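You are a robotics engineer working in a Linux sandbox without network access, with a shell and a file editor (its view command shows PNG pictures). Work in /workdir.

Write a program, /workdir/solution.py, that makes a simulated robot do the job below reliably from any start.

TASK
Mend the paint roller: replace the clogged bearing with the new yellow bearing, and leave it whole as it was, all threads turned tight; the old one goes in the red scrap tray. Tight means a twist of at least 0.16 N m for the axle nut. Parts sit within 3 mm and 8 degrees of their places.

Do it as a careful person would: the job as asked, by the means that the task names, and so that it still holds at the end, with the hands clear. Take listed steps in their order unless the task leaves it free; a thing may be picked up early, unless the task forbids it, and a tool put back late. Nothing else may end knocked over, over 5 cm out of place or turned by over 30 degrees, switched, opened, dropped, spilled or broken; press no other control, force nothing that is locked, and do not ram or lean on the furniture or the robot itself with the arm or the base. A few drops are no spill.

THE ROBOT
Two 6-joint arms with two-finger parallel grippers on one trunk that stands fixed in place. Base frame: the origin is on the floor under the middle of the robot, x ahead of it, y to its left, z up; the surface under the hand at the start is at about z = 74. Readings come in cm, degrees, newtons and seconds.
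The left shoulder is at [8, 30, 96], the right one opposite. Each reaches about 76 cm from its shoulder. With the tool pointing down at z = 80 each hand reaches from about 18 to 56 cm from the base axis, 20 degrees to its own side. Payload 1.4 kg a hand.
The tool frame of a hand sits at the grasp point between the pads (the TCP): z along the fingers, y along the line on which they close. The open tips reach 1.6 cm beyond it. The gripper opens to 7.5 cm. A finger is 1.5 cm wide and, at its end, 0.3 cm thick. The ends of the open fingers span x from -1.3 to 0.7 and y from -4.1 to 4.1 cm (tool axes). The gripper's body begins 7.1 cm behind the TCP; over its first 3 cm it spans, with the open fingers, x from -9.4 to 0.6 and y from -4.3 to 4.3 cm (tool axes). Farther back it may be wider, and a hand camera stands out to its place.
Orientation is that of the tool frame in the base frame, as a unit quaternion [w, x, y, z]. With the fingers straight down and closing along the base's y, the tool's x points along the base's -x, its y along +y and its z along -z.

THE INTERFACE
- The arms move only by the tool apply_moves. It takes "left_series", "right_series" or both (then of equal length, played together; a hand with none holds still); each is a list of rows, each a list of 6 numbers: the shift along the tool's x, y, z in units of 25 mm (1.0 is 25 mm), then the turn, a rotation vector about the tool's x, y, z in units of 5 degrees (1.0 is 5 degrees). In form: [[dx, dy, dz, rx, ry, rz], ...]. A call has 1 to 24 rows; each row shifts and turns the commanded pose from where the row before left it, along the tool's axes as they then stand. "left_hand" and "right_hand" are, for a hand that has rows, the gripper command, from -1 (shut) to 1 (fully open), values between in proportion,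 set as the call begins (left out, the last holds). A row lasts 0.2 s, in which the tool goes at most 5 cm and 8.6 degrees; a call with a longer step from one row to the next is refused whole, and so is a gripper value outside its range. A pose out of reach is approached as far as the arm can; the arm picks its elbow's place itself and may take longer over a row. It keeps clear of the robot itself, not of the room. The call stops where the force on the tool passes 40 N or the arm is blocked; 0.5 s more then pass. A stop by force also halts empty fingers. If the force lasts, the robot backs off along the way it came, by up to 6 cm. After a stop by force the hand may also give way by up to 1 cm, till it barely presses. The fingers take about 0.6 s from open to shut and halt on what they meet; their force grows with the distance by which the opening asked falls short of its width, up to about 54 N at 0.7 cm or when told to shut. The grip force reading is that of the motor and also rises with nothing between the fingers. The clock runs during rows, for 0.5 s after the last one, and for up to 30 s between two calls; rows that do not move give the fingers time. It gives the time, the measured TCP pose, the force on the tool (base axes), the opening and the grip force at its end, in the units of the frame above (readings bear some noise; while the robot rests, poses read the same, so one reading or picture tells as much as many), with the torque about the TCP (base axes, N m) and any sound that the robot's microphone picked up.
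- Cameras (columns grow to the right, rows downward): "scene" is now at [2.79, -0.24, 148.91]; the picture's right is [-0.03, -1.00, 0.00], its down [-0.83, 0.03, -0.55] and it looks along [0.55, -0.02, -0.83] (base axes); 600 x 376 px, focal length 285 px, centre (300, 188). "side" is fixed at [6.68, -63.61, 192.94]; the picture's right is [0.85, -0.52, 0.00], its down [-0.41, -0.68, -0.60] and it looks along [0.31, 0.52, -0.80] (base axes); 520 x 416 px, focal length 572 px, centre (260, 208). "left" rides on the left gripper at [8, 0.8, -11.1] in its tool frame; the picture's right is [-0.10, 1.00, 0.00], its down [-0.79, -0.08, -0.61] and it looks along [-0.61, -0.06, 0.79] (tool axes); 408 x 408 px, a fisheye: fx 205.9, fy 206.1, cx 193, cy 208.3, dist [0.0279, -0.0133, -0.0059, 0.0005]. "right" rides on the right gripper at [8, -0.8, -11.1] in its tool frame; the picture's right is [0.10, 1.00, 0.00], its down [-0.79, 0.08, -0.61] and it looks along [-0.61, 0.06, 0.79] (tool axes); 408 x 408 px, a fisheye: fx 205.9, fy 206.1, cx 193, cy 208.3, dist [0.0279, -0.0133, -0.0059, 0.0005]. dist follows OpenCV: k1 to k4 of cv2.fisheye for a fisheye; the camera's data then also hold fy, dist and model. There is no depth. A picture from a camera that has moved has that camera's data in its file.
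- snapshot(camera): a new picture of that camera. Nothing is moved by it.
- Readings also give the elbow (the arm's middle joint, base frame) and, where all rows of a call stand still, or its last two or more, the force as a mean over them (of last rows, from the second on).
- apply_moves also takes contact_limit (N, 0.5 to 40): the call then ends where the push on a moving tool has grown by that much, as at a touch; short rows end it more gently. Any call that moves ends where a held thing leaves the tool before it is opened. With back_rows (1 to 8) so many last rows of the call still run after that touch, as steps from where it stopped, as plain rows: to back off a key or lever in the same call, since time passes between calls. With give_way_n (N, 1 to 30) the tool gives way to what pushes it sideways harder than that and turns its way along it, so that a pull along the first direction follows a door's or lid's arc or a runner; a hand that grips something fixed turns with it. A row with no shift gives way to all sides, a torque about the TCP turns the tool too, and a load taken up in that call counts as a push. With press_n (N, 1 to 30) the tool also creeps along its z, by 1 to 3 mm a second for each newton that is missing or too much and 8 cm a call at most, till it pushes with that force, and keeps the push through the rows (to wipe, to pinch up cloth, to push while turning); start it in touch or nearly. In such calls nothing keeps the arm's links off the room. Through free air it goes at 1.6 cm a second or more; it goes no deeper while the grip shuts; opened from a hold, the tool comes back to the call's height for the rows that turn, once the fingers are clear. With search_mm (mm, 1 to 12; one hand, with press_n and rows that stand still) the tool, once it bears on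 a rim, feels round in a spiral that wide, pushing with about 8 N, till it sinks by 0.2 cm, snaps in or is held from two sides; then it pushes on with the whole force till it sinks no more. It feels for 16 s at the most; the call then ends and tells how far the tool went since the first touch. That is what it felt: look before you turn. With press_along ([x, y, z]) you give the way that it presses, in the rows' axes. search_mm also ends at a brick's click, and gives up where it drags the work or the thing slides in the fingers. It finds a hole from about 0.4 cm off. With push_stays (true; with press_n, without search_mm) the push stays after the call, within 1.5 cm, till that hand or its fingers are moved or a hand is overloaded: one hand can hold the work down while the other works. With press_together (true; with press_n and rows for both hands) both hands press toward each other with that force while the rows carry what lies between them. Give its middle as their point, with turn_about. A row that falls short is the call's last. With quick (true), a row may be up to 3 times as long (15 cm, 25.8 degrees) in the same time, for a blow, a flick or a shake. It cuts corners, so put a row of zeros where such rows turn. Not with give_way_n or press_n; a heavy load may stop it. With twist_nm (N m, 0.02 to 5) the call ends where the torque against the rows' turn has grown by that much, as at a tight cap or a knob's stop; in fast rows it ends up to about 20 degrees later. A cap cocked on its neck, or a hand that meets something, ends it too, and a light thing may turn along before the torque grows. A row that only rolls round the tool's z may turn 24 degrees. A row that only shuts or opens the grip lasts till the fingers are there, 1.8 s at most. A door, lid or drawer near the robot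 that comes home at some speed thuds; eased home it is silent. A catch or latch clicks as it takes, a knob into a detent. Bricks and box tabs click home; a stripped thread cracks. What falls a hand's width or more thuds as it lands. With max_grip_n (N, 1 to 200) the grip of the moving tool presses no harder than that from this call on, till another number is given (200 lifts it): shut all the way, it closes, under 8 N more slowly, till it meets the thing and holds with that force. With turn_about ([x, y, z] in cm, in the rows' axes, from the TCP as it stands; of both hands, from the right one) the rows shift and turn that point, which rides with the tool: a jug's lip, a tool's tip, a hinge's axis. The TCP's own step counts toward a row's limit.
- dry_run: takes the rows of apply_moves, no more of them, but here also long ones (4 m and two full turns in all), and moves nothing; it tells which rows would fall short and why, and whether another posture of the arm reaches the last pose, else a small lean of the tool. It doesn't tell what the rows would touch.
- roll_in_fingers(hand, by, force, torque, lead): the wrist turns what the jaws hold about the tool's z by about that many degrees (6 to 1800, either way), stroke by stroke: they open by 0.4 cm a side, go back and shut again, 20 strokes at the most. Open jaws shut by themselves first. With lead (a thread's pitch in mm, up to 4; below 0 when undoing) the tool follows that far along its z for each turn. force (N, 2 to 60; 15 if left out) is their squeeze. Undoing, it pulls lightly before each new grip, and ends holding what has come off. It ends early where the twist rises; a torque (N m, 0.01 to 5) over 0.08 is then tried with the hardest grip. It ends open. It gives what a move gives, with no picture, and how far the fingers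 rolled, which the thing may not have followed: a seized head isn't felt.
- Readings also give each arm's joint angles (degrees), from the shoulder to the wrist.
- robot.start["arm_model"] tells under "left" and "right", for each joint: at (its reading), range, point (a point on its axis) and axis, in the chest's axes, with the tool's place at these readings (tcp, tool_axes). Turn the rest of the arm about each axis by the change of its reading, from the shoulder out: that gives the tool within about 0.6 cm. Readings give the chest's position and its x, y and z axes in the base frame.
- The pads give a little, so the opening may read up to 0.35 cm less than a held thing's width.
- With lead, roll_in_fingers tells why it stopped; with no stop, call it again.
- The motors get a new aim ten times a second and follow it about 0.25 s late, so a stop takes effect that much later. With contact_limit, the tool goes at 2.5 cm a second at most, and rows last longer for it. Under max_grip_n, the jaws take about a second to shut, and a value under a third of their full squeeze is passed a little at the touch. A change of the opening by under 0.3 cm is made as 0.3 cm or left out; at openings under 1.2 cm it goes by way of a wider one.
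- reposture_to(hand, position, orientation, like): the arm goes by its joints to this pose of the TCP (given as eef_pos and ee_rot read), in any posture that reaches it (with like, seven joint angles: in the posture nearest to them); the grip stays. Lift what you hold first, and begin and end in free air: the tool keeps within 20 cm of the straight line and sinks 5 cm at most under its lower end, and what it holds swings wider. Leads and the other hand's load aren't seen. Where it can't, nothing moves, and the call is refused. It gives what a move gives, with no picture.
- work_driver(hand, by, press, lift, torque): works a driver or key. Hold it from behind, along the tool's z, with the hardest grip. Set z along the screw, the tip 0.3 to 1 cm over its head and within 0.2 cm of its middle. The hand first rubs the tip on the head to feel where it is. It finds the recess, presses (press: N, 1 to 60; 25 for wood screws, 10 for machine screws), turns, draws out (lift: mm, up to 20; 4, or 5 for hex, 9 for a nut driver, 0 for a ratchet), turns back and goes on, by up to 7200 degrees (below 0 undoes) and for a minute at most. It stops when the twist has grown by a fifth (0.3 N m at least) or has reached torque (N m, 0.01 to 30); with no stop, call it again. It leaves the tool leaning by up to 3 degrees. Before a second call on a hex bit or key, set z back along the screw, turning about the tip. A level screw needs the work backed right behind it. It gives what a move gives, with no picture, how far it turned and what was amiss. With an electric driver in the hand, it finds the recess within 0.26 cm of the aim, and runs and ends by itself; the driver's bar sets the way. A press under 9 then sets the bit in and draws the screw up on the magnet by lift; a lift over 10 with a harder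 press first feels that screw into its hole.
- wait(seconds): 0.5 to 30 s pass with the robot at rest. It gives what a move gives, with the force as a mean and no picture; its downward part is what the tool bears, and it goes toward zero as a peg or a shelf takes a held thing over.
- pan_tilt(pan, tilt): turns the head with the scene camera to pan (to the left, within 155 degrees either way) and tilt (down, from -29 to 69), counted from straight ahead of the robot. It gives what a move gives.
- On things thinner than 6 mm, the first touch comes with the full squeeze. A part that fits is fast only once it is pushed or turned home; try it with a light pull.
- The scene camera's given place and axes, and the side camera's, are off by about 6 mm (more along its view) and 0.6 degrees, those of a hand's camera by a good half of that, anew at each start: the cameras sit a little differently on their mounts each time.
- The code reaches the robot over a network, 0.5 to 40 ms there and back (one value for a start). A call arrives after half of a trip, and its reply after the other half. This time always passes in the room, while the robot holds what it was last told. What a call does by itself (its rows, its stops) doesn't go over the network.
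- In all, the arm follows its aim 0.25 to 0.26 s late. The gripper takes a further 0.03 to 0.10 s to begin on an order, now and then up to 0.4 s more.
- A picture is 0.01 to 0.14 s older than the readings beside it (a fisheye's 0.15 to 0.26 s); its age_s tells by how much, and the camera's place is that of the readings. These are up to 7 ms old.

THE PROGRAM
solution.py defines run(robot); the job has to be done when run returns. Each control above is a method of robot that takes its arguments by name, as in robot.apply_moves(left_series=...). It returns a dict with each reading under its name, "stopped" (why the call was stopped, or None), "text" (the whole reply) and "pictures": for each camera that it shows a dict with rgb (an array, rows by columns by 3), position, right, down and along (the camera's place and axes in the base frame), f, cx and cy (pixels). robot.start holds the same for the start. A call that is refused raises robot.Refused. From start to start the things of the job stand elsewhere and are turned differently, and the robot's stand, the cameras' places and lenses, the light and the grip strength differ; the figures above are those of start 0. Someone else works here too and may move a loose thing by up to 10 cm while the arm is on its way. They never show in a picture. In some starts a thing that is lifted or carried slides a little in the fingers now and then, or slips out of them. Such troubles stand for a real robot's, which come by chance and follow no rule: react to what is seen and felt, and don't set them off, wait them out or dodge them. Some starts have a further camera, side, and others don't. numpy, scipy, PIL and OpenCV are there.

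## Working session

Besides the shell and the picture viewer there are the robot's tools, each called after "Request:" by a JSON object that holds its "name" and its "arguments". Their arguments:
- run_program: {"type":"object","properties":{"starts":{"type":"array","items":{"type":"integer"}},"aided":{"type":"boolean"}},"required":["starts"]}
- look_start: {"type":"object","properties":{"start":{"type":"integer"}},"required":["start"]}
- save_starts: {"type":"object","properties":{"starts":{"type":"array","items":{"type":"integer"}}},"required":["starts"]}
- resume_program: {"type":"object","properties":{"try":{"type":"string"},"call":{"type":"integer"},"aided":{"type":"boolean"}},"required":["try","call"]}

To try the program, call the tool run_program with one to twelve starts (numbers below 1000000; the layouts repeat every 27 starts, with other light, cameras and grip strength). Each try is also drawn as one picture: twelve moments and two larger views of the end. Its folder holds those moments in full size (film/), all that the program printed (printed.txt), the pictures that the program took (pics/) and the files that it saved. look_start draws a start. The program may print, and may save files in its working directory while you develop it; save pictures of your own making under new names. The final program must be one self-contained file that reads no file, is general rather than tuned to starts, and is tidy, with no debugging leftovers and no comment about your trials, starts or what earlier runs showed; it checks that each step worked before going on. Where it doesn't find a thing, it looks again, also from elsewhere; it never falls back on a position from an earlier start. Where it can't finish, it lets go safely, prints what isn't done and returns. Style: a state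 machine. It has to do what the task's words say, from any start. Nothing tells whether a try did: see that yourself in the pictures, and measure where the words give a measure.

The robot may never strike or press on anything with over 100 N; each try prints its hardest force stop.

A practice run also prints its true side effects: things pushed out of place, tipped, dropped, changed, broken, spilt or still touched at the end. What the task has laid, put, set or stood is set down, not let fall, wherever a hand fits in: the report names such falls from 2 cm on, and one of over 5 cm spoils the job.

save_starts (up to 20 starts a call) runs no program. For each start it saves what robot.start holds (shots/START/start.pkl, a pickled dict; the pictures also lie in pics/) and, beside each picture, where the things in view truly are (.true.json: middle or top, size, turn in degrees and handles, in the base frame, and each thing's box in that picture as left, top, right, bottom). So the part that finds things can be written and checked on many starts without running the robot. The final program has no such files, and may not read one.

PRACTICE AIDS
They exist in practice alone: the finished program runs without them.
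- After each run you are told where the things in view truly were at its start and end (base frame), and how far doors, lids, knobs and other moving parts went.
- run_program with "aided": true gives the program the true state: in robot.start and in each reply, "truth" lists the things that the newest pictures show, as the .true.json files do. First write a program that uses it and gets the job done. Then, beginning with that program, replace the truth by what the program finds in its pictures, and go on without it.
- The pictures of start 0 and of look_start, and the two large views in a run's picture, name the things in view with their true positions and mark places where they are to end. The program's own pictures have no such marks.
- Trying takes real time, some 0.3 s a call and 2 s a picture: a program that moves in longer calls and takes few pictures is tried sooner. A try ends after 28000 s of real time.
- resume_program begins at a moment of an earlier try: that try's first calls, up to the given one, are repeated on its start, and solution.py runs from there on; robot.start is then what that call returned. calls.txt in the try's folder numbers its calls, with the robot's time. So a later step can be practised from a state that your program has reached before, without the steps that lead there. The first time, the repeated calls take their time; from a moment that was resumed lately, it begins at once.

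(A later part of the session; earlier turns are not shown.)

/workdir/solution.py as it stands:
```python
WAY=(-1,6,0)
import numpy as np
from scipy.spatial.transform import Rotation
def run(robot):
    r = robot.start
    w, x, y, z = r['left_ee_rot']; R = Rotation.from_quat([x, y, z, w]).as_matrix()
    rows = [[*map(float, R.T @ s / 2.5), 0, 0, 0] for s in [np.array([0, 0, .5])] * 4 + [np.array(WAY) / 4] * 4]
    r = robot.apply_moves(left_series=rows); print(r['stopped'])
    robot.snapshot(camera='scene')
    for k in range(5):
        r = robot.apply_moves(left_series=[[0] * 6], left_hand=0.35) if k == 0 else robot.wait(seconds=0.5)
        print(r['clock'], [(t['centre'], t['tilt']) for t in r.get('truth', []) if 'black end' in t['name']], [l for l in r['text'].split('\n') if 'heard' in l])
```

```bash
cd /workdir; cat src/*.py > solution.py; wc -l src/*.py; ls runs | tail -20; cat src/d_arm.py
```

```text
  291 src/a_geom.py
  141 src/b_board.py
  204 src/c_parts.py
  316 src/d_arm.py
  437 src/e_hand.py
  523 src/f_job.py
 1912 total
047_start415
047_start416
047_start417
047_start418
047_start419
047_start420
047_start421
047_start423
047_start424
048_start409
048_start415
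048_start419
048_start420
049_start420
050_start419
051_start420
052_start420
053_start420
054_start420
055_start420


# ---------------------------------------------------------------- an arm

SHELF = (-7.2, -42.5, 85.0), (16.2, 42.5, 89.5)        # what the arms stand on, in the base frame


class Trouble(Exception):
    """A step did not work; the state machine decides how to go on."""


class Stopped(Trouble):
    """The robot ended a move early."""


def fewest_steps(J, error, scatter=0.1):
    """The joint steps that best undo an error, given that each joint that moves adds its scatter."""
    best, least = np.zeros(6), np.inf
    for choice in range(1, 64):
        used = (choice >> np.arange(6)) & 1
        A = J * used
        step = np.linalg.solve(A.T @ A + np.eye(6), A.T @ error)
        cost = ((error - A @ step) ** 2).sum() + (A ** 2).sum(0) @ (scatter + 0.2 * abs(step)) ** 2
        if cost < least:
            best, least = step, cost
    return best


class Link:
    """The robot, with its newest readings."""

    def __init__(self, robot):
        self.robot, self.reply = robot, robot.start

    def call(self, name, **arguments):
        try:
            reply = getattr(self.robot, name)(**arguments)
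        except self.robot.Refused as refusal:
            raise Trouble(f"{name} was refused: {refusal}")
        if "left_eef_pos" in reply:
            self.reply = reply
        return reply

    def view(self, camera):
        return View(self.call("snapshot", camera=camera)["pictures"][camera])


class Arm:
    """Moves a hand to true poses in the work frame.

    A Kalman filter, fed by the hand camera's views of the board, learns how the readings differ from the truth.
    Its state: joint offsets, the joints' momentary play, the board's pose, the camera's mount, a momentary shift,
    and the place of the roller's base plate, which can creep on the board.
    """
    OFFSETS, PLAY, BOARD, MOUNT, SHIFT, PLATE = (slice(*s) for s in ((0, 6), (6, 12), (12, 18), (18, 24), (24, 27), (27, 30)))
    SPREAD = np.array([1.0, 1.2, 1.5, 2.5, 3.0, 2.0] + [0.2, 0.12, 0.15, 0.25, 0.25, 0.3]
                      + [0.9, 0.9, 0.5, 0.2, 0.2, 0.7] + [0.04] * 3 + [0.25] * 3 + [0.05] * 3 + [0.03, 0.03, 0.1])
    PASSING = np.r_[6:12, 24:27]
    FRICTION = np.array([0.25, 0.85, 0.7, 0.6, 0.5, 0.5])      # about the degrees by which a joint trails its command
    STIFFNESS = np.array([1.4, 1.4, 1.4, 0.17, 0.17, 0.17])    # about the N m that it exerts for each degree more

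    def __init__(self, link, side):
        self.link, self.side = link, side
        self.kinematics = Kinematics(link.robot.start, side)
        self.home = self.command = self.aim = self.read_joints()
        self.sent = self.kinematics.pose(self.command)
        self.trail = np.array([-self.FRICTION, self.FRICTION])
        self.given_mounts = [self.read_pose().inv @ View(link.robot.start["pictures"][side]).pose]
        self.mount = self.given_mounts[0]
        self.board, self.opening, self.state, self.woods = Pose(), 7.5, np.zeros(30), []
        self.forget()

    # -- readings

    def reading(self, name):
        return self.link.reply[f"{self.side}_{name}"]

    def read_pose(self):
        w, x, y, z = self.reading("ee_rot")
        return Pose(self.reading("eef_pos"), Rotation.from_quat([x, y, z, w]).as_matrix())

    def read_joints(self):
        """The joint angles, sharpened by the tool's place, which is read more finely."""
        q = np.array(self.reading("joint angles"))[REAL_JOINTS]
        pose, points, axes = self.kinematics.chain(q)
        J = np.vstack([np.radians(np.cross(axes, pose.p - points)).T * 8, axes.T])
        error = pose.step_to(self.read_pose()) * [8, 8, 8, 1, 1, 1]
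        return q + np.linalg.solve(J.T @ J + np.eye(6), J.T @ error)

    @property
    def width(self):
        return self.reading("width")

    @property
    def shoulder(self):
        return self.board.inv(self.kinematics.points[0])

    def body(self, board):
        """Solids, in the axes of `board`, round this arm's links and round the shelf that it stands on."""
        tool, joints, _ = self.kinematics.chain(self.read_joints())
        ends = board.inv(np.vstack([joints[0] - 3 * UP, joints[1:4], tool((-3, 0, -12)), tool((-1, 0, 1.6))]))
        solids = [Box(board.inv, *SHELF)]
        for a, b, radius in zip(ends, ends[1:], (5, 4, 4, 5, 7)):
            axes = turn(unit(np.cross(UP, b - a)) * angle_between(UP, b - a))
            solids.append(Cylinder(Pose(a, axes), radius, -2, np.linalg.norm(b - a) + 2))
        return solids

    # -- from readings to the truth and back

    def camera_at(self, q, state):
        flange = self.kinematics.pose(q + state[self.OFFSETS] + state[self.PLAY])
        tool = (self.board.nudged(state[self.BOARD]).inv @ flange).shifted(state[self.SHIFT])
        return tool @ self.mount.nudged(state[self.MOUNT])

    def tool_at(self, q):
        return self.camera_at(q, self.state) @ self.true_mount.inv

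    @property
    def true_mount(self):
        return self.mount.nudged(self.state[self.MOUNT])

    @property
    def pose(self):
        return self.tool_at(self.read_joints())

    @property
    def plate(self):
        x, y, heading = self.state[self.PLATE]
        return upright(x, y, 0, heading)

    def joints_for(self, pose, seed=None):
        """The joint readings at which the tool truly has that pose, and the margin there (negative: out of reach).

        A wrist that would have to bend down a little too far lets the tool lean outward instead.
        """
        error = self.state[self.OFFSETS] + self.state[self.PLAY]
        goal = self.board.nudged(self.state[self.BOARD]) @ pose.shifted(-self.state[self.SHIFT])
        q, reached = self.kinematics.solve(goal, (self.aim if seed is None else seed) + error)
        for _ in range(3):
            excess = q[3] - error[3] + 2.6 - self.kinematics.limits[3, 1]
            if not reached or not 0.1 < excess < 9:
                break
            goal = goal.nudged(np.r_[0, 0, 0, -0.37 * excess * self.kinematics.chain(q)[2][3]])
            q, reached = self.kinematics.solve(goal, q)
        return q - error, self.kinematics.margin(q - error) if reached else -90.0

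    # -- looking

    def forget(self):
        self.state[:self.PLATE.start] = 0
        self.covariance, self.seen_from = np.diag(self.SPREAD ** 2), self.command

    def doubt_plate(self):
        """Lets the next pictures find the base plate anew."""
        self.covariance[self.PLATE, self.PLATE] += np.diag([1.5, 1.5, 5.0]) ** 2

    def calibrate_mount(self):
        mount, share = fit_mount(self.link.view(self.side), self.given_mounts[0], self.width)
        if share > 0.6:
            self.mount = mount
        return share > 0.6

    def take_view(self, solids):
        """Takes a picture, corrects the filter by it, and returns it with the camera's pose in the work frame."""
        self.link.call("wait", seconds=0.5)
        view = self.link.view(self.side)
        self.given_mounts.append(self.read_pose().inv @ view.pose)
        first = self.given_mounts[0]
        given = first.nudged(np.median([first.step_to(m) for m in self.given_mounts[:25]], axis=0))
        q = self.kinematics.solve(view.pose @ given.inv, self.read_joints())[0]
        self.age(q)
        guess, plate = self.camera_at(q, self.state), self.state[self.PLATE]

        def seen(state):
            return np.r_[guess.step_to(self.camera_at(q, state)), state[self.PLATE] - plate]

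        H = derivative(lambda d: seen(self.state + d), 30)
        spread = H @ self.covariance @ H.T
        view.free, view.screens = hand_mask(view, self.true_mount, self.width), self.body(self.board)[2:4]
        step, information, view.agreement = fit_camera(view, guess, plate, spread, solids)
        if view.agreement > 0.5:
            gain = self.covariance @ H.T @ np.linalg.inv(spread)
            after = np.linalg.inv(np.linalg.inv(spread) + information)
            self.covariance = self.covariance - gain @ (spread - after) @ gain.T
            for _ in range(2):
                self.state = self.state + gain @ (step - seen(self.state))
        view.pose = self.camera_at(q, self.state)
        view.tool = view.pose @ self.true_mount.inv
        add_tints(view, solids, self.woods)
        return view

    def age(self, q):
        """Forgets the play the more, the farther the arm has gone since the last picture."""
        keep, noise = np.ones(30), np.zeros(30)
        keep[self.PASSING] = 0.9 * np.exp(-np.abs(q - self.seen_from).max() / 20)
        noise[self.PLATE] = 1.0
        self.seen_from = q
        self.state = self.state * keep
        self.covariance = self.covariance * np.outer(keep, keep) + np.diag((1 - keep ** 2 + noise ** 2) * self.SPREAD ** 2)

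    # -- moving

    def play(self, commands, rest=0, **options):
        """Sends joint-space commands as rows, then `rest` rows that stand still.

        The robot takes rows to 0.1 mm and 0.01 degrees, so they are rounded here, where the rounding can be made up for.
        """
        commands = list(commands)
        commands += [commands[-1] if commands else self.command] * rest
        commands = self.in_rows(commands)
        for first in range(0, len(commands), 24):
            rows, sent = [], self.sent
            for q in commands[first:first + 24]:
                step = sent.inv @ self.kinematics.pose(q)
                shift, rotation = step.p.round(2), turn_of(step.R).round(2)
                rows.append([*(shift / 2.5).tolist(), *(rotation / 5).tolist()])
                sent = sent @ Pose(shift, turn(rotation))
            reply = self.link.call("apply_moves", **{f"{self.side}_series": rows}, **options)
            self.command, self.sent = q, sent
            if reply["stopped"] or "out of reach" in reply["text"]:
                self.rebase()
            if reply["stopped"]:
                raise Stopped(f"the {self.side} arm was stopped: {reply['stopped']}")

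    def rebase(self):
        """After a row has fallen short, the robot's command is not known exactly: makes it the pose that is read."""
        self.command = self.aim = self.read_joints()
        self.sent = self.kinematics.pose(self.command)
        with suppress(Trouble):
            self.link.call("reposture_to", hand=self.side, position=list(self.reading("eef_pos")),
                           orientation=list(self.reading("ee_rot")), like=list(self.reading("joint angles")))

    def in_rows(self, commands):
        """The commands, with those split that ask more than a row can do."""
        rows, last = [], self.command
        for q in commands:
            step = self.kinematics.pose(last).step_to(self.kinematics.pose(q))
            count = int(max(np.linalg.norm(step[:3]) / 4.8, np.linalg.norm(step[3:]) / 8.45)) + 1
            rows += list(np.linspace(last, q, count + 1)[1:])
            last = q
        return rows

    def trail_range(self, share):
        """That share of the range within which the joints trail their commands."""
        middle, half = self.trail.mean(0), (self.trail[1] - self.trail[0]) / 2
        return middle - share * half, middle + share * half

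    def learn_trail(self, last_way):
        """Notes how far the joints that have just gone some way through free air trail their commands.

        More than friction explains means that the robot's command is not the one that is reckoned here.
        """
        aim = self.aim
        if abs(aim - self.read_joints()).max() > 1.8:
            self.rebase()
            return self.follow([aim])
        moved = np.array([last_way < -1.0, last_way > 1.0])
        self.trail += 0.25 * moved * (self.command - self.read_joints() - self.trail)
        self.trail[1] = np.maximum(self.trail[1], self.trail[0] + 0.5 * self.FRICTION)

    def follow(self, path, rest=1, **options):
        """Goes through joint readings, one a row, leading each joint by most of its friction."""
        lead, commands = self.command - self.aim, []
        for q in path:
            lead = np.clip(lead + 3 * (q - self.aim), *self.trail_range(0.85))
            commands.append(q + lead)
            self.aim = q
        self.play(commands, rest, **options)

    def move(self, *poses, speed=2.0, rest=1, **options):
        """Goes through true poses along straight lines, by `speed` cm a row at the most."""
        here, path = self.tool_at(self.aim), [self.aim]
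        for pose in poses:
            way = here.step_to(pose)
            count = int(max(np.linalg.norm(way[:3]) / speed, np.linalg.norm(way[3:]) / min(8.0, 3 * speed))) + 1
            for k in range(1, count + 1):
                q, margin = self.joints_for(here.nudged(way * k / count), path[-1])
                if margin < 0:
                    raise Trouble(f"a pose is out of the {self.side} arm's reach")
                path.append(q)
            here = pose
        self.follow(path[1:], rest, **options)

    def settle(self, pose, within=0.05, height=0.1, tip=Pose(), tries=12):
        """Brings the tool, or a `tip` that rides on it, to a pose by the readings; returns the error that is left.

        The joints stick and slip, so they are nudged by short pulses from the middle of their friction's range.
        """
        scale = 1 / np.array([within, within, height] + [0.7 + 4 * within] * 3)
        middle, half = self.trail.mean(0), (self.trail[1] - self.trail[0]) / 2
        pose, boost = self.tool_at(self.joints_for(pose @ tip.inv)[0]) @ tip, np.ones(6)
        for _ in range(tries):
            q = self.read_joints()
            here = self.tool_at(q) @ tip
            error = here.step_to(pose) * scale
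            if max(np.hypot(*error[:2]), abs(error[2]), np.linalg.norm(error[3:])) < 1:
                break
            step = fewest_steps(derivative(lambda d: here.step_to(self.tool_at(q + d) @ tip) * scale, 6), error)
            far = abs(step) > 0.5
            pulse = np.sign(step) * half * boost + np.where(far, 1.0, 2.3) * step
            rows = [far * pulse] * (2 * far.any()) + [pulse, far * step]
            self.play([q + middle + row for row in rows])
            stuck = (self.read_joints() - q) * np.sign(step) < 0.3 * abs(step)
            boost = np.where(stuck, np.minimum(boost + 0.25, 2.0), 1.0)
        self.aim = self.read_joints()
        return (self.pose @ tip).step_to(pose)

    def set_opening(self, width, **options):
        self.opening = width
        self.play([], 3, **{f"{self.side}_hand": float(np.clip(width / 3.75 - 1, -1, 1))}, **options)

    def release(self, width):
        """Takes the push off the joints, so that they stay where they are, and opens the fingers."""
        self.aim = self.read_joints()
        self.play([self.aim + self.trail.mean(0)], 1)
        self.set_opening(width)
```

```bash
cd /workdir; cat src/e_hand.py
```

```text
# ---------------------------------------------------------------- a hand at the bench

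SOFT_GRIP, LIGHT_GRIP, HARD_GRIP = 10, 20, 50
WRIST = (-4.4, 0.0, -16.6)         # where the wrist's axes meet, in the tool frame


def hand_balls(width):
    """Centres in the tool frame, and radii, of balls that cover the gripper, the wrist and the camera."""
    balls = []
    for z in np.arange(1.4, -6.3, -0.95):
        back, thick = min(0.0, 1.03 * z - 1.4), 0.3 * (2.2 - z)
        for x in np.linspace(0.7 - thick / 2, back + thick / 2, int(2 + (0.7 - back) / (thick + 0.5))):
            balls += [(x, side * (width + thick) / 2, z, thick / 2 + 0.15) for side in (-1, 1)]
    balls += [(x, y, -8.6, 1.7) for x in np.linspace(-8, -0.9, 4) for y in np.linspace(-3, 3, 5)]
    balls += [(-4.4, 0, z, 3.6) for z in (-12, -15, -18, -21, -24)]
    balls += [(x, 0, -13.2, 1.5) for x in (1, 3, 5)] + [(8.4, 0, -12.2, 3.0)]
    balls = np.array(balls)
    return balls[:, :3], balls[:, 3]


class Bench:
    """What stands where; `stack` lists the parts on the axle from below."""

    def __init__(self):
        self.parts = self.clogged, self.new, self.sleeve, self.end_bearing, self.nut = roller_parts()
        self.stack = [self.clogged, self.sleeve, self.end_bearing, self.nut]
        self.mended = [self.new, self.sleeve, self.end_bearing, self.nut]
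        for part in self.stack:
            part.pose = upright(0, 0, part.seat)
        self.end_bearing.flats = 22.5
        self.tray, self.in_tray = None, False


class Hand(Arm):
    """An arm that knows the bench: it keeps clear of things, and takes and sets down parts."""
    ROW_WEIGHTS = np.array([1.0, 1.0, 0.7, 0.45, 0.4, 0.4])     # bounds on the tool's way, in cm for a joint's degree

    def __init__(self, link, side, bench):
        super().__init__(link, side)
        self.bench, self.held, self.grip = bench, None, None
        self.calibrated, self.resting = False, None

    def solids(self, *but):
        """What stands on the bench, the axle first, and the arm's own foot."""
        solids = frame_solids(self.plate) + self.body(self.board)[:2]
        for part in self.bench.parts:
            if part.pose and part not in but:
                solids += part.solids()
        if self.bench.tray and self.bench.tray not in but:
            solids += tray_walls(self.bench.tray)
        return solids

    def floor(self, points, margin=0.0):
        """The height of the table, the board, the tray or the base plate under points, or within a margin of them."""
        levels = [(PLATE, self.plate, PLATE_TOP), (TRAY, self.bench.tray, TRAY_FLOOR), (BOARD, Pose(), 0.0)]
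        levels = [(inset(bounds, pose.inv(points)) > -margin, z) for bounds, pose, z in levels if pose]
        return np.select(*zip(*levels), TABLE_TOP)

    # -- planning

    def distance(self, points):
        """The level distance from the shoulder to points."""
        return np.linalg.norm((points - self.shoulder)[..., :2], axis=-1)

    def from_axle(self, pose):
        return np.linalg.norm((pose.p - self.plate.p)[:2])

    def outward(self, point):
        """The heading from the shoulder to a point."""
        x, y, _ = point - self.shoulder
        return np.degrees(np.arctan2(y, x))

    def reach(self, pose):
        """As joints_for, whatever the arm's posture is now."""
        outward = self.outward(pose.p)
        swing, roll = wrapped(outward - self.outward(self.tool_at(self.home).p)), wrapped(heading_of(pose) - outward)
        first, last = np.sign(self.kinematics.axes[[0, 5], 2])
        return self.joints_for(pose, np.array([self.home[0] + first * swing, 35, 80, 45, 90, last * roll]))

    def wrist_motor(self, pose):
        """The centres of two balls round the motor that stands out from the wrist, however the hand is rolled."""
        across = np.cross(UP, pose(WRIST) - self.shoulder)
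        return pose(WRIST) + np.outer((4, 8), unit(np.cross(pose.R[:, 2], across)))

    def clearance(self, poses, width, solids, load=None):
        """The least room that the hand, and the part in it, have at each of the poses."""
        centres, radii = hand_balls(width)
        if load is not None:
            disc = np.vstack([circle(14) * (load.radius - 0.5), circle(6) * (load.radius - 0.5) / 2, np.zeros(3)])
            rims = np.vstack([disc + z * UP for z in np.linspace(0.5, load.height - 0.5, int(load.height) + 1)])
            centres, radii = np.vstack([centres, self.grip(rims)]), np.r_[radii, np.full(len(rims), 0.6)]
        points, radii = np.vstack([np.vstack([pose(centres), self.wrist_motor(pose)]) for pose in poses]), np.r_[radii, 4, 4]
        behind = BOARD[1] - points[:, 0]           # other things stand behind the board
        limits = [behind, 4 * (points[:, 2] - self.floor(points, 0.5))]
        room = np.min([solid.distance(points) for solid in solids] + limits, axis=0)
        return (room.reshape(len(poses), -1) - radii).min(1)

    def best_lean(self, part, leans):
        """The first lean, of those given, with which the hand gets well at a part, and its score."""
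        scores = [min(self.plan_grasp(part, lean)[1], 0.85) for lean in leans]
        return leans[np.argmax(scores)], max(scores)

    def span(self, grip):
        """How far from its shoulder the hand gets well at a part on the board with that grip."""
        near, far, way = 30.0, 64.0, unit(-self.shoulder[:2])
        while far - near > 0.5:
            middle = (near + far) / 2
            place = np.r_[self.shoulder[:2] + middle * way, 2.5]
            fine = any(self.reach(upright(*place, self.outward(place) + roll) @ grip.inv)[1] > 8 for roll in (0, 105, -105))
            near, far = (middle, far) if fine else (near, middle)
        return near

    def best_heading(self, place, grip, rise, width, solids, flats=None, tried=()):
        """The heading at which a part with that grip is best reached at a place and above it, and a score (usable from 0).

        Headings that meet the part's flats come first, and those that have been tried come last.
        """
        best, outward = (None, -9.0), self.outward(place)
        options = [(roll, 1.0 if flats is None else 0.1) for roll in range(-110, 111, 10)]
        if flats is not None:
            options += [(roll, 1.0) for roll in np.arange((flats - outward) % 45 - 135, 111, 45) if roll > -111]
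        for roll, weight in options:
            tool = upright(*place, outward + roll) @ grip.inv
            margin = self.reach(tool.shifted(rise * UP))[1]
            if margin > 2:
                margin = min(margin, self.reach(tool)[1])
                room = self.clearance([tool.shifted(z * UP) for z in np.linspace(0, rise + 5, 7)], width, solids).min()
                score = min((margin - 2) / 13, (room - 0.5) / 2, 1.0) * (1 - abs(roll) / 1000)
                if score > 0:
                    score *= weight * 0.5 ** sum(abs(wrapped(outward + roll - heading)) < 25 for heading in tried)
                if score > best[1]:
                    best = (outward + roll, score)
        return best

    def raised(self, pose, z):
        """The joint readings for a pose raised to a height, drawn in or out and leant as far as the reach asks, or None."""
        heading = turn([0, 0, self.outward(pose.p)])
        for k in (*range(12), -2, -4, -6):
            q, margin = self.reach(pose.nudged(np.r_[heading @ (-k, 0, z - pose.p[2]), heading @ (0, -2 * k, 0)]))
            if margin > 2:
                return q

    def ways_to(self, goal, end):
        """Ways to a pose as lists of joint readings: ever higher ones, then such as pass nearer to the shoulder."""
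        here = self.tool_at(self.aim)
        for inward in (0, 9):
            up, down = [self.aim], [end]
            for z in range(0, 37, 3):
                up += [self.raised(here, z)] if z > here.p[2] + 0.5 else []
                down += [self.raised(goal, z)] if z > goal.p[2] + 0.5 else []
                if up[-1] is None or down[-1] is None:
                    break
                halfway = self.tool_at((up[-1] + down[-1]) / 2)
                halfway = halfway.shifted(turn([0, 0, self.outward(halfway.p)]) @ (-inward, 0, 0))
                between = [self.raised(halfway, halfway.p[2])] if inward else []
                if all(q is not None for q in between):
                    yield up + between + down[::-1]

    def travel(self, goal):
        """Goes to a pose through free air, as low as is safe."""
        end, margin = self.reach(goal)
        if margin < 0:
            raise Trouble(f"a pose is out of the {self.side} arm's reach")
        solids, best, way = self.solids(self.held), -0.8, None
        for corners in self.ways_to(goal, end):
            path = corners[:1]
            for q in corners[1:]:
                path += list(np.linspace(path[-1], q, int(abs(q - path[-1]) @ self.ROW_WEIGHTS / 3) + 2)[1:])
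            fine = np.vstack([np.linspace(a, b, 2, endpoint=False) for a, b in zip(path, path[1:])] + [end])
            room = self.clearance([self.tool_at(q) for q in fine], self.width, solids, self.held)
            gone = np.r_[0, np.cumsum(abs(np.diff(fine, axis=0)) @ self.ROW_WEIGHTS)]
            needed = np.minimum(np.minimum(room[0] + gone / 12, room[-1] + (gone[-1] - gone) / 12) - 0.25, 2.0)
            spare = np.maximum(room - needed, np.minimum(0.6 * (room - 1.4), -0.1)).min()
            if spare > best + 0.1:
                best, way = spare, path
            if best > 0:
                break
        if way is None:
            raise Trouble(f"the {self.side} hand finds no free way")
        self.follow(way[1:])
        self.learn_trail(way[-1] - way[max(-3, -len(way))])

    def stand_by(self):
        """Lifts the hand from where it starts, and swings it out to its own side."""
        if self.resting is not None:
            return self.park()
        self.move(self.pose.shifted([-2, 0, 9]))
        way = self.kinematics.points[0, 1] * self.kinematics.axes[0, 2]
        out = np.sign(self.kinematics.points[0, 1]) * self.outward(self.pose.p)
        self.resting = self.aim + np.eye(6)[0] * np.sign(way) * max(35 - out, 0)
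        self.follow(np.linspace(self.aim, self.resting, 9)[1:])

    def park(self):
        if abs(self.aim - self.resting).max() > 1:
            self.travel(self.tool_at(self.resting))

    def overlook(self, point, roll=0.0, lean=15.0):
        """Takes a picture from above a point, or from as near to that as the arm gets."""
        outward = turn([0, 0, self.outward(point)])
        beyond = max(self.distance(point) - 38, 0)
        place = np.r_[point[:2], AXLE_TOP + 6] - outward @ (beyond + 2, 0, 0)
        self.travel(Pose(place, outward @ turn([0, -lean, 0]) @ tool_axes(roll)))
        return self.look()

    def calibrate(self, point):
        """Learns from views of the board how the hand and its camera truly lie."""
        for _ in range(3):
            self.forget()
            self.set_opening(7.5)
            views = [self.overlook(point)]
            if self.calibrate_mount():
                self.forget()
                views += [self.overlook(point, roll) for roll in (0, 50, -50, 0)]
                self.calibrated = min(view.agreement for view in views[-2:]) > 0.55
                if self.calibrated:
                    return
            point = point - 6 * unit(point - (9, -26, 0))
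        raise Trouble(f"the {self.side} hand's camera does not make out the board")

    # -- seeing parts

    def look(self):
        if self.held:
            self.held.pose = self.pose @ self.grip
        return self.take_view(self.solids())

    def measure(self, part, view, spread=0.3):
        """Finds a standing part near where it was, or near the axle if it is on it; returns the agreement, or 0."""
        guess = part.pose
        if part in self.bench.stack:
            guess, spread = upright(*self.plate.p[:2], guess.p[2]), 0.13
        pose, agreement, colour = part.fit(view, guess, (spread, spread, 0.04, 0.3, 0.3), self.solids(part))
        found = convincing(agreement, colour)
        part.pose = upright(*pose.p[:2], guess.p[2]) if found else guess
        return agreement * found

    def spot(self, part, view):
        """Looks for a lost part all over a picture; returns the best pose, if there is one."""
        solids, best, found = self.solids(part), 0.6, None
        for place in part.likely_places(view, solids):
            guess = upright(*place[:2], self.floor(place))
            pose, agreement, colour = part.fit(view, guess, (0.5, 0.5, 0.04, 0.3, 0.3), solids)
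            if min(agreement, colour) > best:
                best, found = min(agreement, colour), upright(*pose.p[:2], guess.p[2])
        return found

    def held_pose(self):
        """Looks where the held part is, and how it lies in the fingers, in which it may have slid."""
        view, part = self.look(), self.held
        if not self.grips(part):
            raise Trouble(f"the {part.name} has slipped out of the fingers")
        guess, solids, sway = view.tool @ self.grip, self.solids(part), 1.0 if part.wall else 0.3
        pose, agreement, colour = part.fit(view, guess, (0.1, 0.04, 0.05, sway, 0.7), solids, part.pinch)
        if agreement < 0.65 or np.linalg.norm(pose.p - guess.p) > 0.15:
            slid = part.fit(view, guess, (0.3, 0.05, 0.3, 2 * sway, 4.0), solids, part.pinch)
            if slid[1] > agreement + 0.12:
                pose, agreement, colour = slid
        if convincing(agreement, colour):
            self.grip = view.tool.inv @ pose
        part.pose, part.tried = view.tool @ self.grip, []
        return part.pose

    # -- taking and setting down

    def rise_for(self, part):
        """How far the hand has to rise from its grasp till the fingertips are above the part, and above the axle."""
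        top = AXLE_TOP - part.pose.p[2] if part in self.bench.stack else part.height
        return max(top, part.height) - part.pinch + 2.0

    def plan_axle(self, part, grip, **wishes):
        """As best_heading, for the way between a part's seat and above the axle."""
        beside = self.solids(part, *self.bench.stack)[1:]
        place = np.r_[self.plate.p[:2], part.seat]
        return self.best_heading(place, grip, ABOVE_AXLE - part.seat, part.opening, beside, **wishes)

    def plan_grasp(self, part, lean=None):
        """On the axle, fingers that miss a part's flats would twist it, and wedge it in the core."""
        if part in self.bench.stack:
            return self.plan_axle(part, part.grip(lean), flats=part.flats, tried=part.tried)
        rise, solids = self.rise_for(part), self.solids(part)
        return self.best_heading(part.pose.p, part.grip(lean), rise, part.opening, solids, tried=part.tried)

    def plan_release(self, part, place, grip):
        return self.best_heading(place, grip, 2.5, part.opening, self.solids(part))

    def hover_over(self, part, lean=None):
        """Brings the open fingers above a part, wherever it has got to; returns the heading."""
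        for _ in range(5):
            heading, score = self.plan_grasp(part, lean)
            if score < 0:
                raise Trouble(f"the {self.side} hand cannot get at the {part.name}")
            expected = part.pose.p
            self.set_opening(part.opening)
            self.travel(upright(*expected + self.rise_for(part) * UP, heading) @ part.grip(lean).inv)
            if not self.measure(part, self.look()) and part not in self.bench.stack:
                break
            if np.linalg.norm(part.pose.p - expected) < 1.0:
                part.tried.append(heading)
                return heading
        raise Trouble(f"the {part.name} is not where it was")

    def approach(self, part, lean=None, higher=0.0):
        """Brings the open fingers round a part; tells whether they got down that far."""
        def grasp(above=0.0):
            return upright(*part.pose.p + (higher + above) * UP, heading) @ part.grip(lean).inv

        heading, ready = self.hover_over(part, lean), 1.6 if part.wall else 0.7
        self.move(grasp(self.rise_for(part)), speed=0.4, rest=0)
        self.move(grasp(ready), speed=0.8)
        if not self.measure(part, self.look(), 0.15) and part not in self.bench.stack:
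            raise Trouble(f"the {part.name} is not between the fingers")
        self.settle(grasp(ready), 0.08 if part.wall else 0.3, 0.3)
        self.move(grasp(0.1), speed=0.2)
        return self.settle(grasp(), 0.12, 0.08, tries=8)[2] > (-0.22 if part.wall else -0.3)

    def grips(self, part):
        return self.opening == 0 and abs(self.width - part.width) < 0.4

    def shut(self, force):
        """Shuts the fingers; a part that shifts between them may stop that early."""
        with suppress(Stopped):
            self.set_opening(0, max_grip_n=force)
        self.play([], 1, **{f"{self.side}_hand": -1.0})

    def hold(self, part):
        """Notes how a standing part lies in the fingers that have shut on it."""
        view, sway = self.look(), 2.0 if part.wall else 0.3
        part.pose = upright(*part.pose.p, heading_of(view.tool))
        pose, agreement, _ = part.fit(view, part.pose, (0.13, 0.13, 0.04, sway, sway), self.solids(part), part.height / 2)
        self.held, self.grip = part, view.tool.inv @ (pose if agreement > 0.45 else part.pose)

    def take(self, part, lean=None, higher=0.0):
        """Grasps a part; where the fingers meet something wider or narrower, they try higher or lower."""
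        for _ in range(4):
            if self.approach(part, lean, higher):
                self.shut(LIGHT_GRIP)
                if not self.grips(part):
                    higher += 0.2 * np.sign(self.width - part.width)
                else:
                    self.hold(part)
                    ahead, _, above = (self.grip.inv @ part.grip(lean))((0, 0, part.pinch)) - (part.pinch + higher) * UP
                    if abs(ahead) < 0.5 and -0.4 < above < (0.22 if part.wall else 0.4):
                        return
            self.let_go(part, part.pose)
        raise Trouble(f"the fingers get no good hold of the {part.name}")

    def carry(self, pose, speed=0.6):
        self.move(pose @ self.grip.inv, speed=speed)

    def align(self, pose, within=0.06, looks=4):
        """Brings the held part to a pose by sight."""
        for _ in range(looks):
            self.settle(pose, 0.8 * within, 0.1 + within / 2, self.grip, 6 if self.held.wall else 12)
            error = self.held_pose().step_to(pose)
            if np.hypot(*error[:2]) < within and abs(error[2]) < 0.15 + within and np.hypot(*error[3:5]) < 1.0 + 4 * within:
                break

    def tap(self, pose, depth):
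        """Lowers the held part from just above a pose to below it; returns the height that it gets to.

        Only the shoulder moves, so that the other joints keep the aim by their friction.
        """
        q = self.joints_for(pose @ self.grip.inv)[0]
        down = np.eye(6)[1] / (pose.p[2] - (self.tool_at(q + np.eye(6)[1]) @ self.grip).p[2])
        above = self.tool_at(q - 0.3 * down) @ self.grip
        self.carry(above.shifted(0.1 * UP), 0.3)
        self.align(above, self.held.slack, 3)
        q = self.read_joints()
        way = (self.pose @ self.grip).p[2] - pose.p[2] + depth
        self.follow([q + d * down for d in np.linspace(0, way, 7)[1:]])
        felt = (self.pose @ self.grip).p[2]
        return max(felt, self.held_pose().p[2])

    def press(self, pose):
        """Presses the held part straight down toward a pose, harder and harder, and eases off again."""
        def height():
            return (self.pose @ self.grip).p[2] - pose.p[2]

        def straight():
            return self.joints_for(pose.shifted(height() * UP) @ self.grip.inv)[0]

        self.shut(HARD_GRIP)
        correction = np.zeros(6)
        with suppress(Stopped):
            for force in range(7, 35, 3):
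                q = straight()
                lever = np.degrees(derivative(lambda d: self.tool_at(q + d)(PAD)[2], 6)) / 100
                push = self.trail.mean(0) + correction - force * lever / self.STIFFNESS
                self.play(np.linspace(self.command, q + push, 4)[1:], 1)
                correction += 0.5 * (straight() - self.read_joints())
                if height() < -0.25:
                    break
        self.aim = straight()
        self.play(np.linspace(self.command, self.aim + self.trail.mean(0), 6)[1:], 1)

    def let_go(self, part, place):
        """Opens where the part stands, and rises clear of it."""
        tool = self.pose
        part.pose, self.held = upright(*place.p), None
        if part.flats is not None:
            part.flats = heading_of(tool)
        self.release(max(part.opening, self.width + 1.0))
        self.move(tool.shifted(self.rise_for(part) * UP), speed=0.8)

    def pick_up(self, part, lean=None):
        self.take(part, lean)
        self.carry(upright(*part.pose.p + 2.5 * UP, heading_of(self.pose)))
        self.held_pose()

    def bring_over(self, place):
        """Carries the held part to just above a place; returns its pose on that place."""
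        heading, score = self.plan_release(self.held, place, self.grip)
        if score < 0:
            raise Trouble(f"the {self.side} hand cannot set the {self.held.name} down there")
        self.travel(upright(*place + 2.5 * UP, heading) @ self.grip.inv)
        return upright(*place, heading)

    def set_down(self, place, within=0.4):
        """Stands the held part on a place."""
        part, goal = self.held, self.bring_over(place)
        self.held_pose()
        self.carry(goal.shifted(0.7 * UP))
        self.settle(goal.shifted(0.6 * UP), within, 0.3, self.grip)
        self.carry(goal.shifted(-0.25 * UP), 0.25)
        self.let_go(part, upright(*self.held_pose().p[:2], place[2]))
        if not self.measure(part, self.look()):
            raise Trouble(f"the {part.name} does not stand where it was set down")

    def lower_and_open(self):
        """The last resort: lowers a held part where it is, till it touches something, and lets go."""
        if self.held:
            pose = self.pose @ self.grip
            with suppress(Stopped):
                self.move(self.pose.shifted((self.floor(pose.p) - pose.p[2]) * UP), speed=0.4, contact_limit=6)
            self.let_go(self.held, self.pose @ self.grip)
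```

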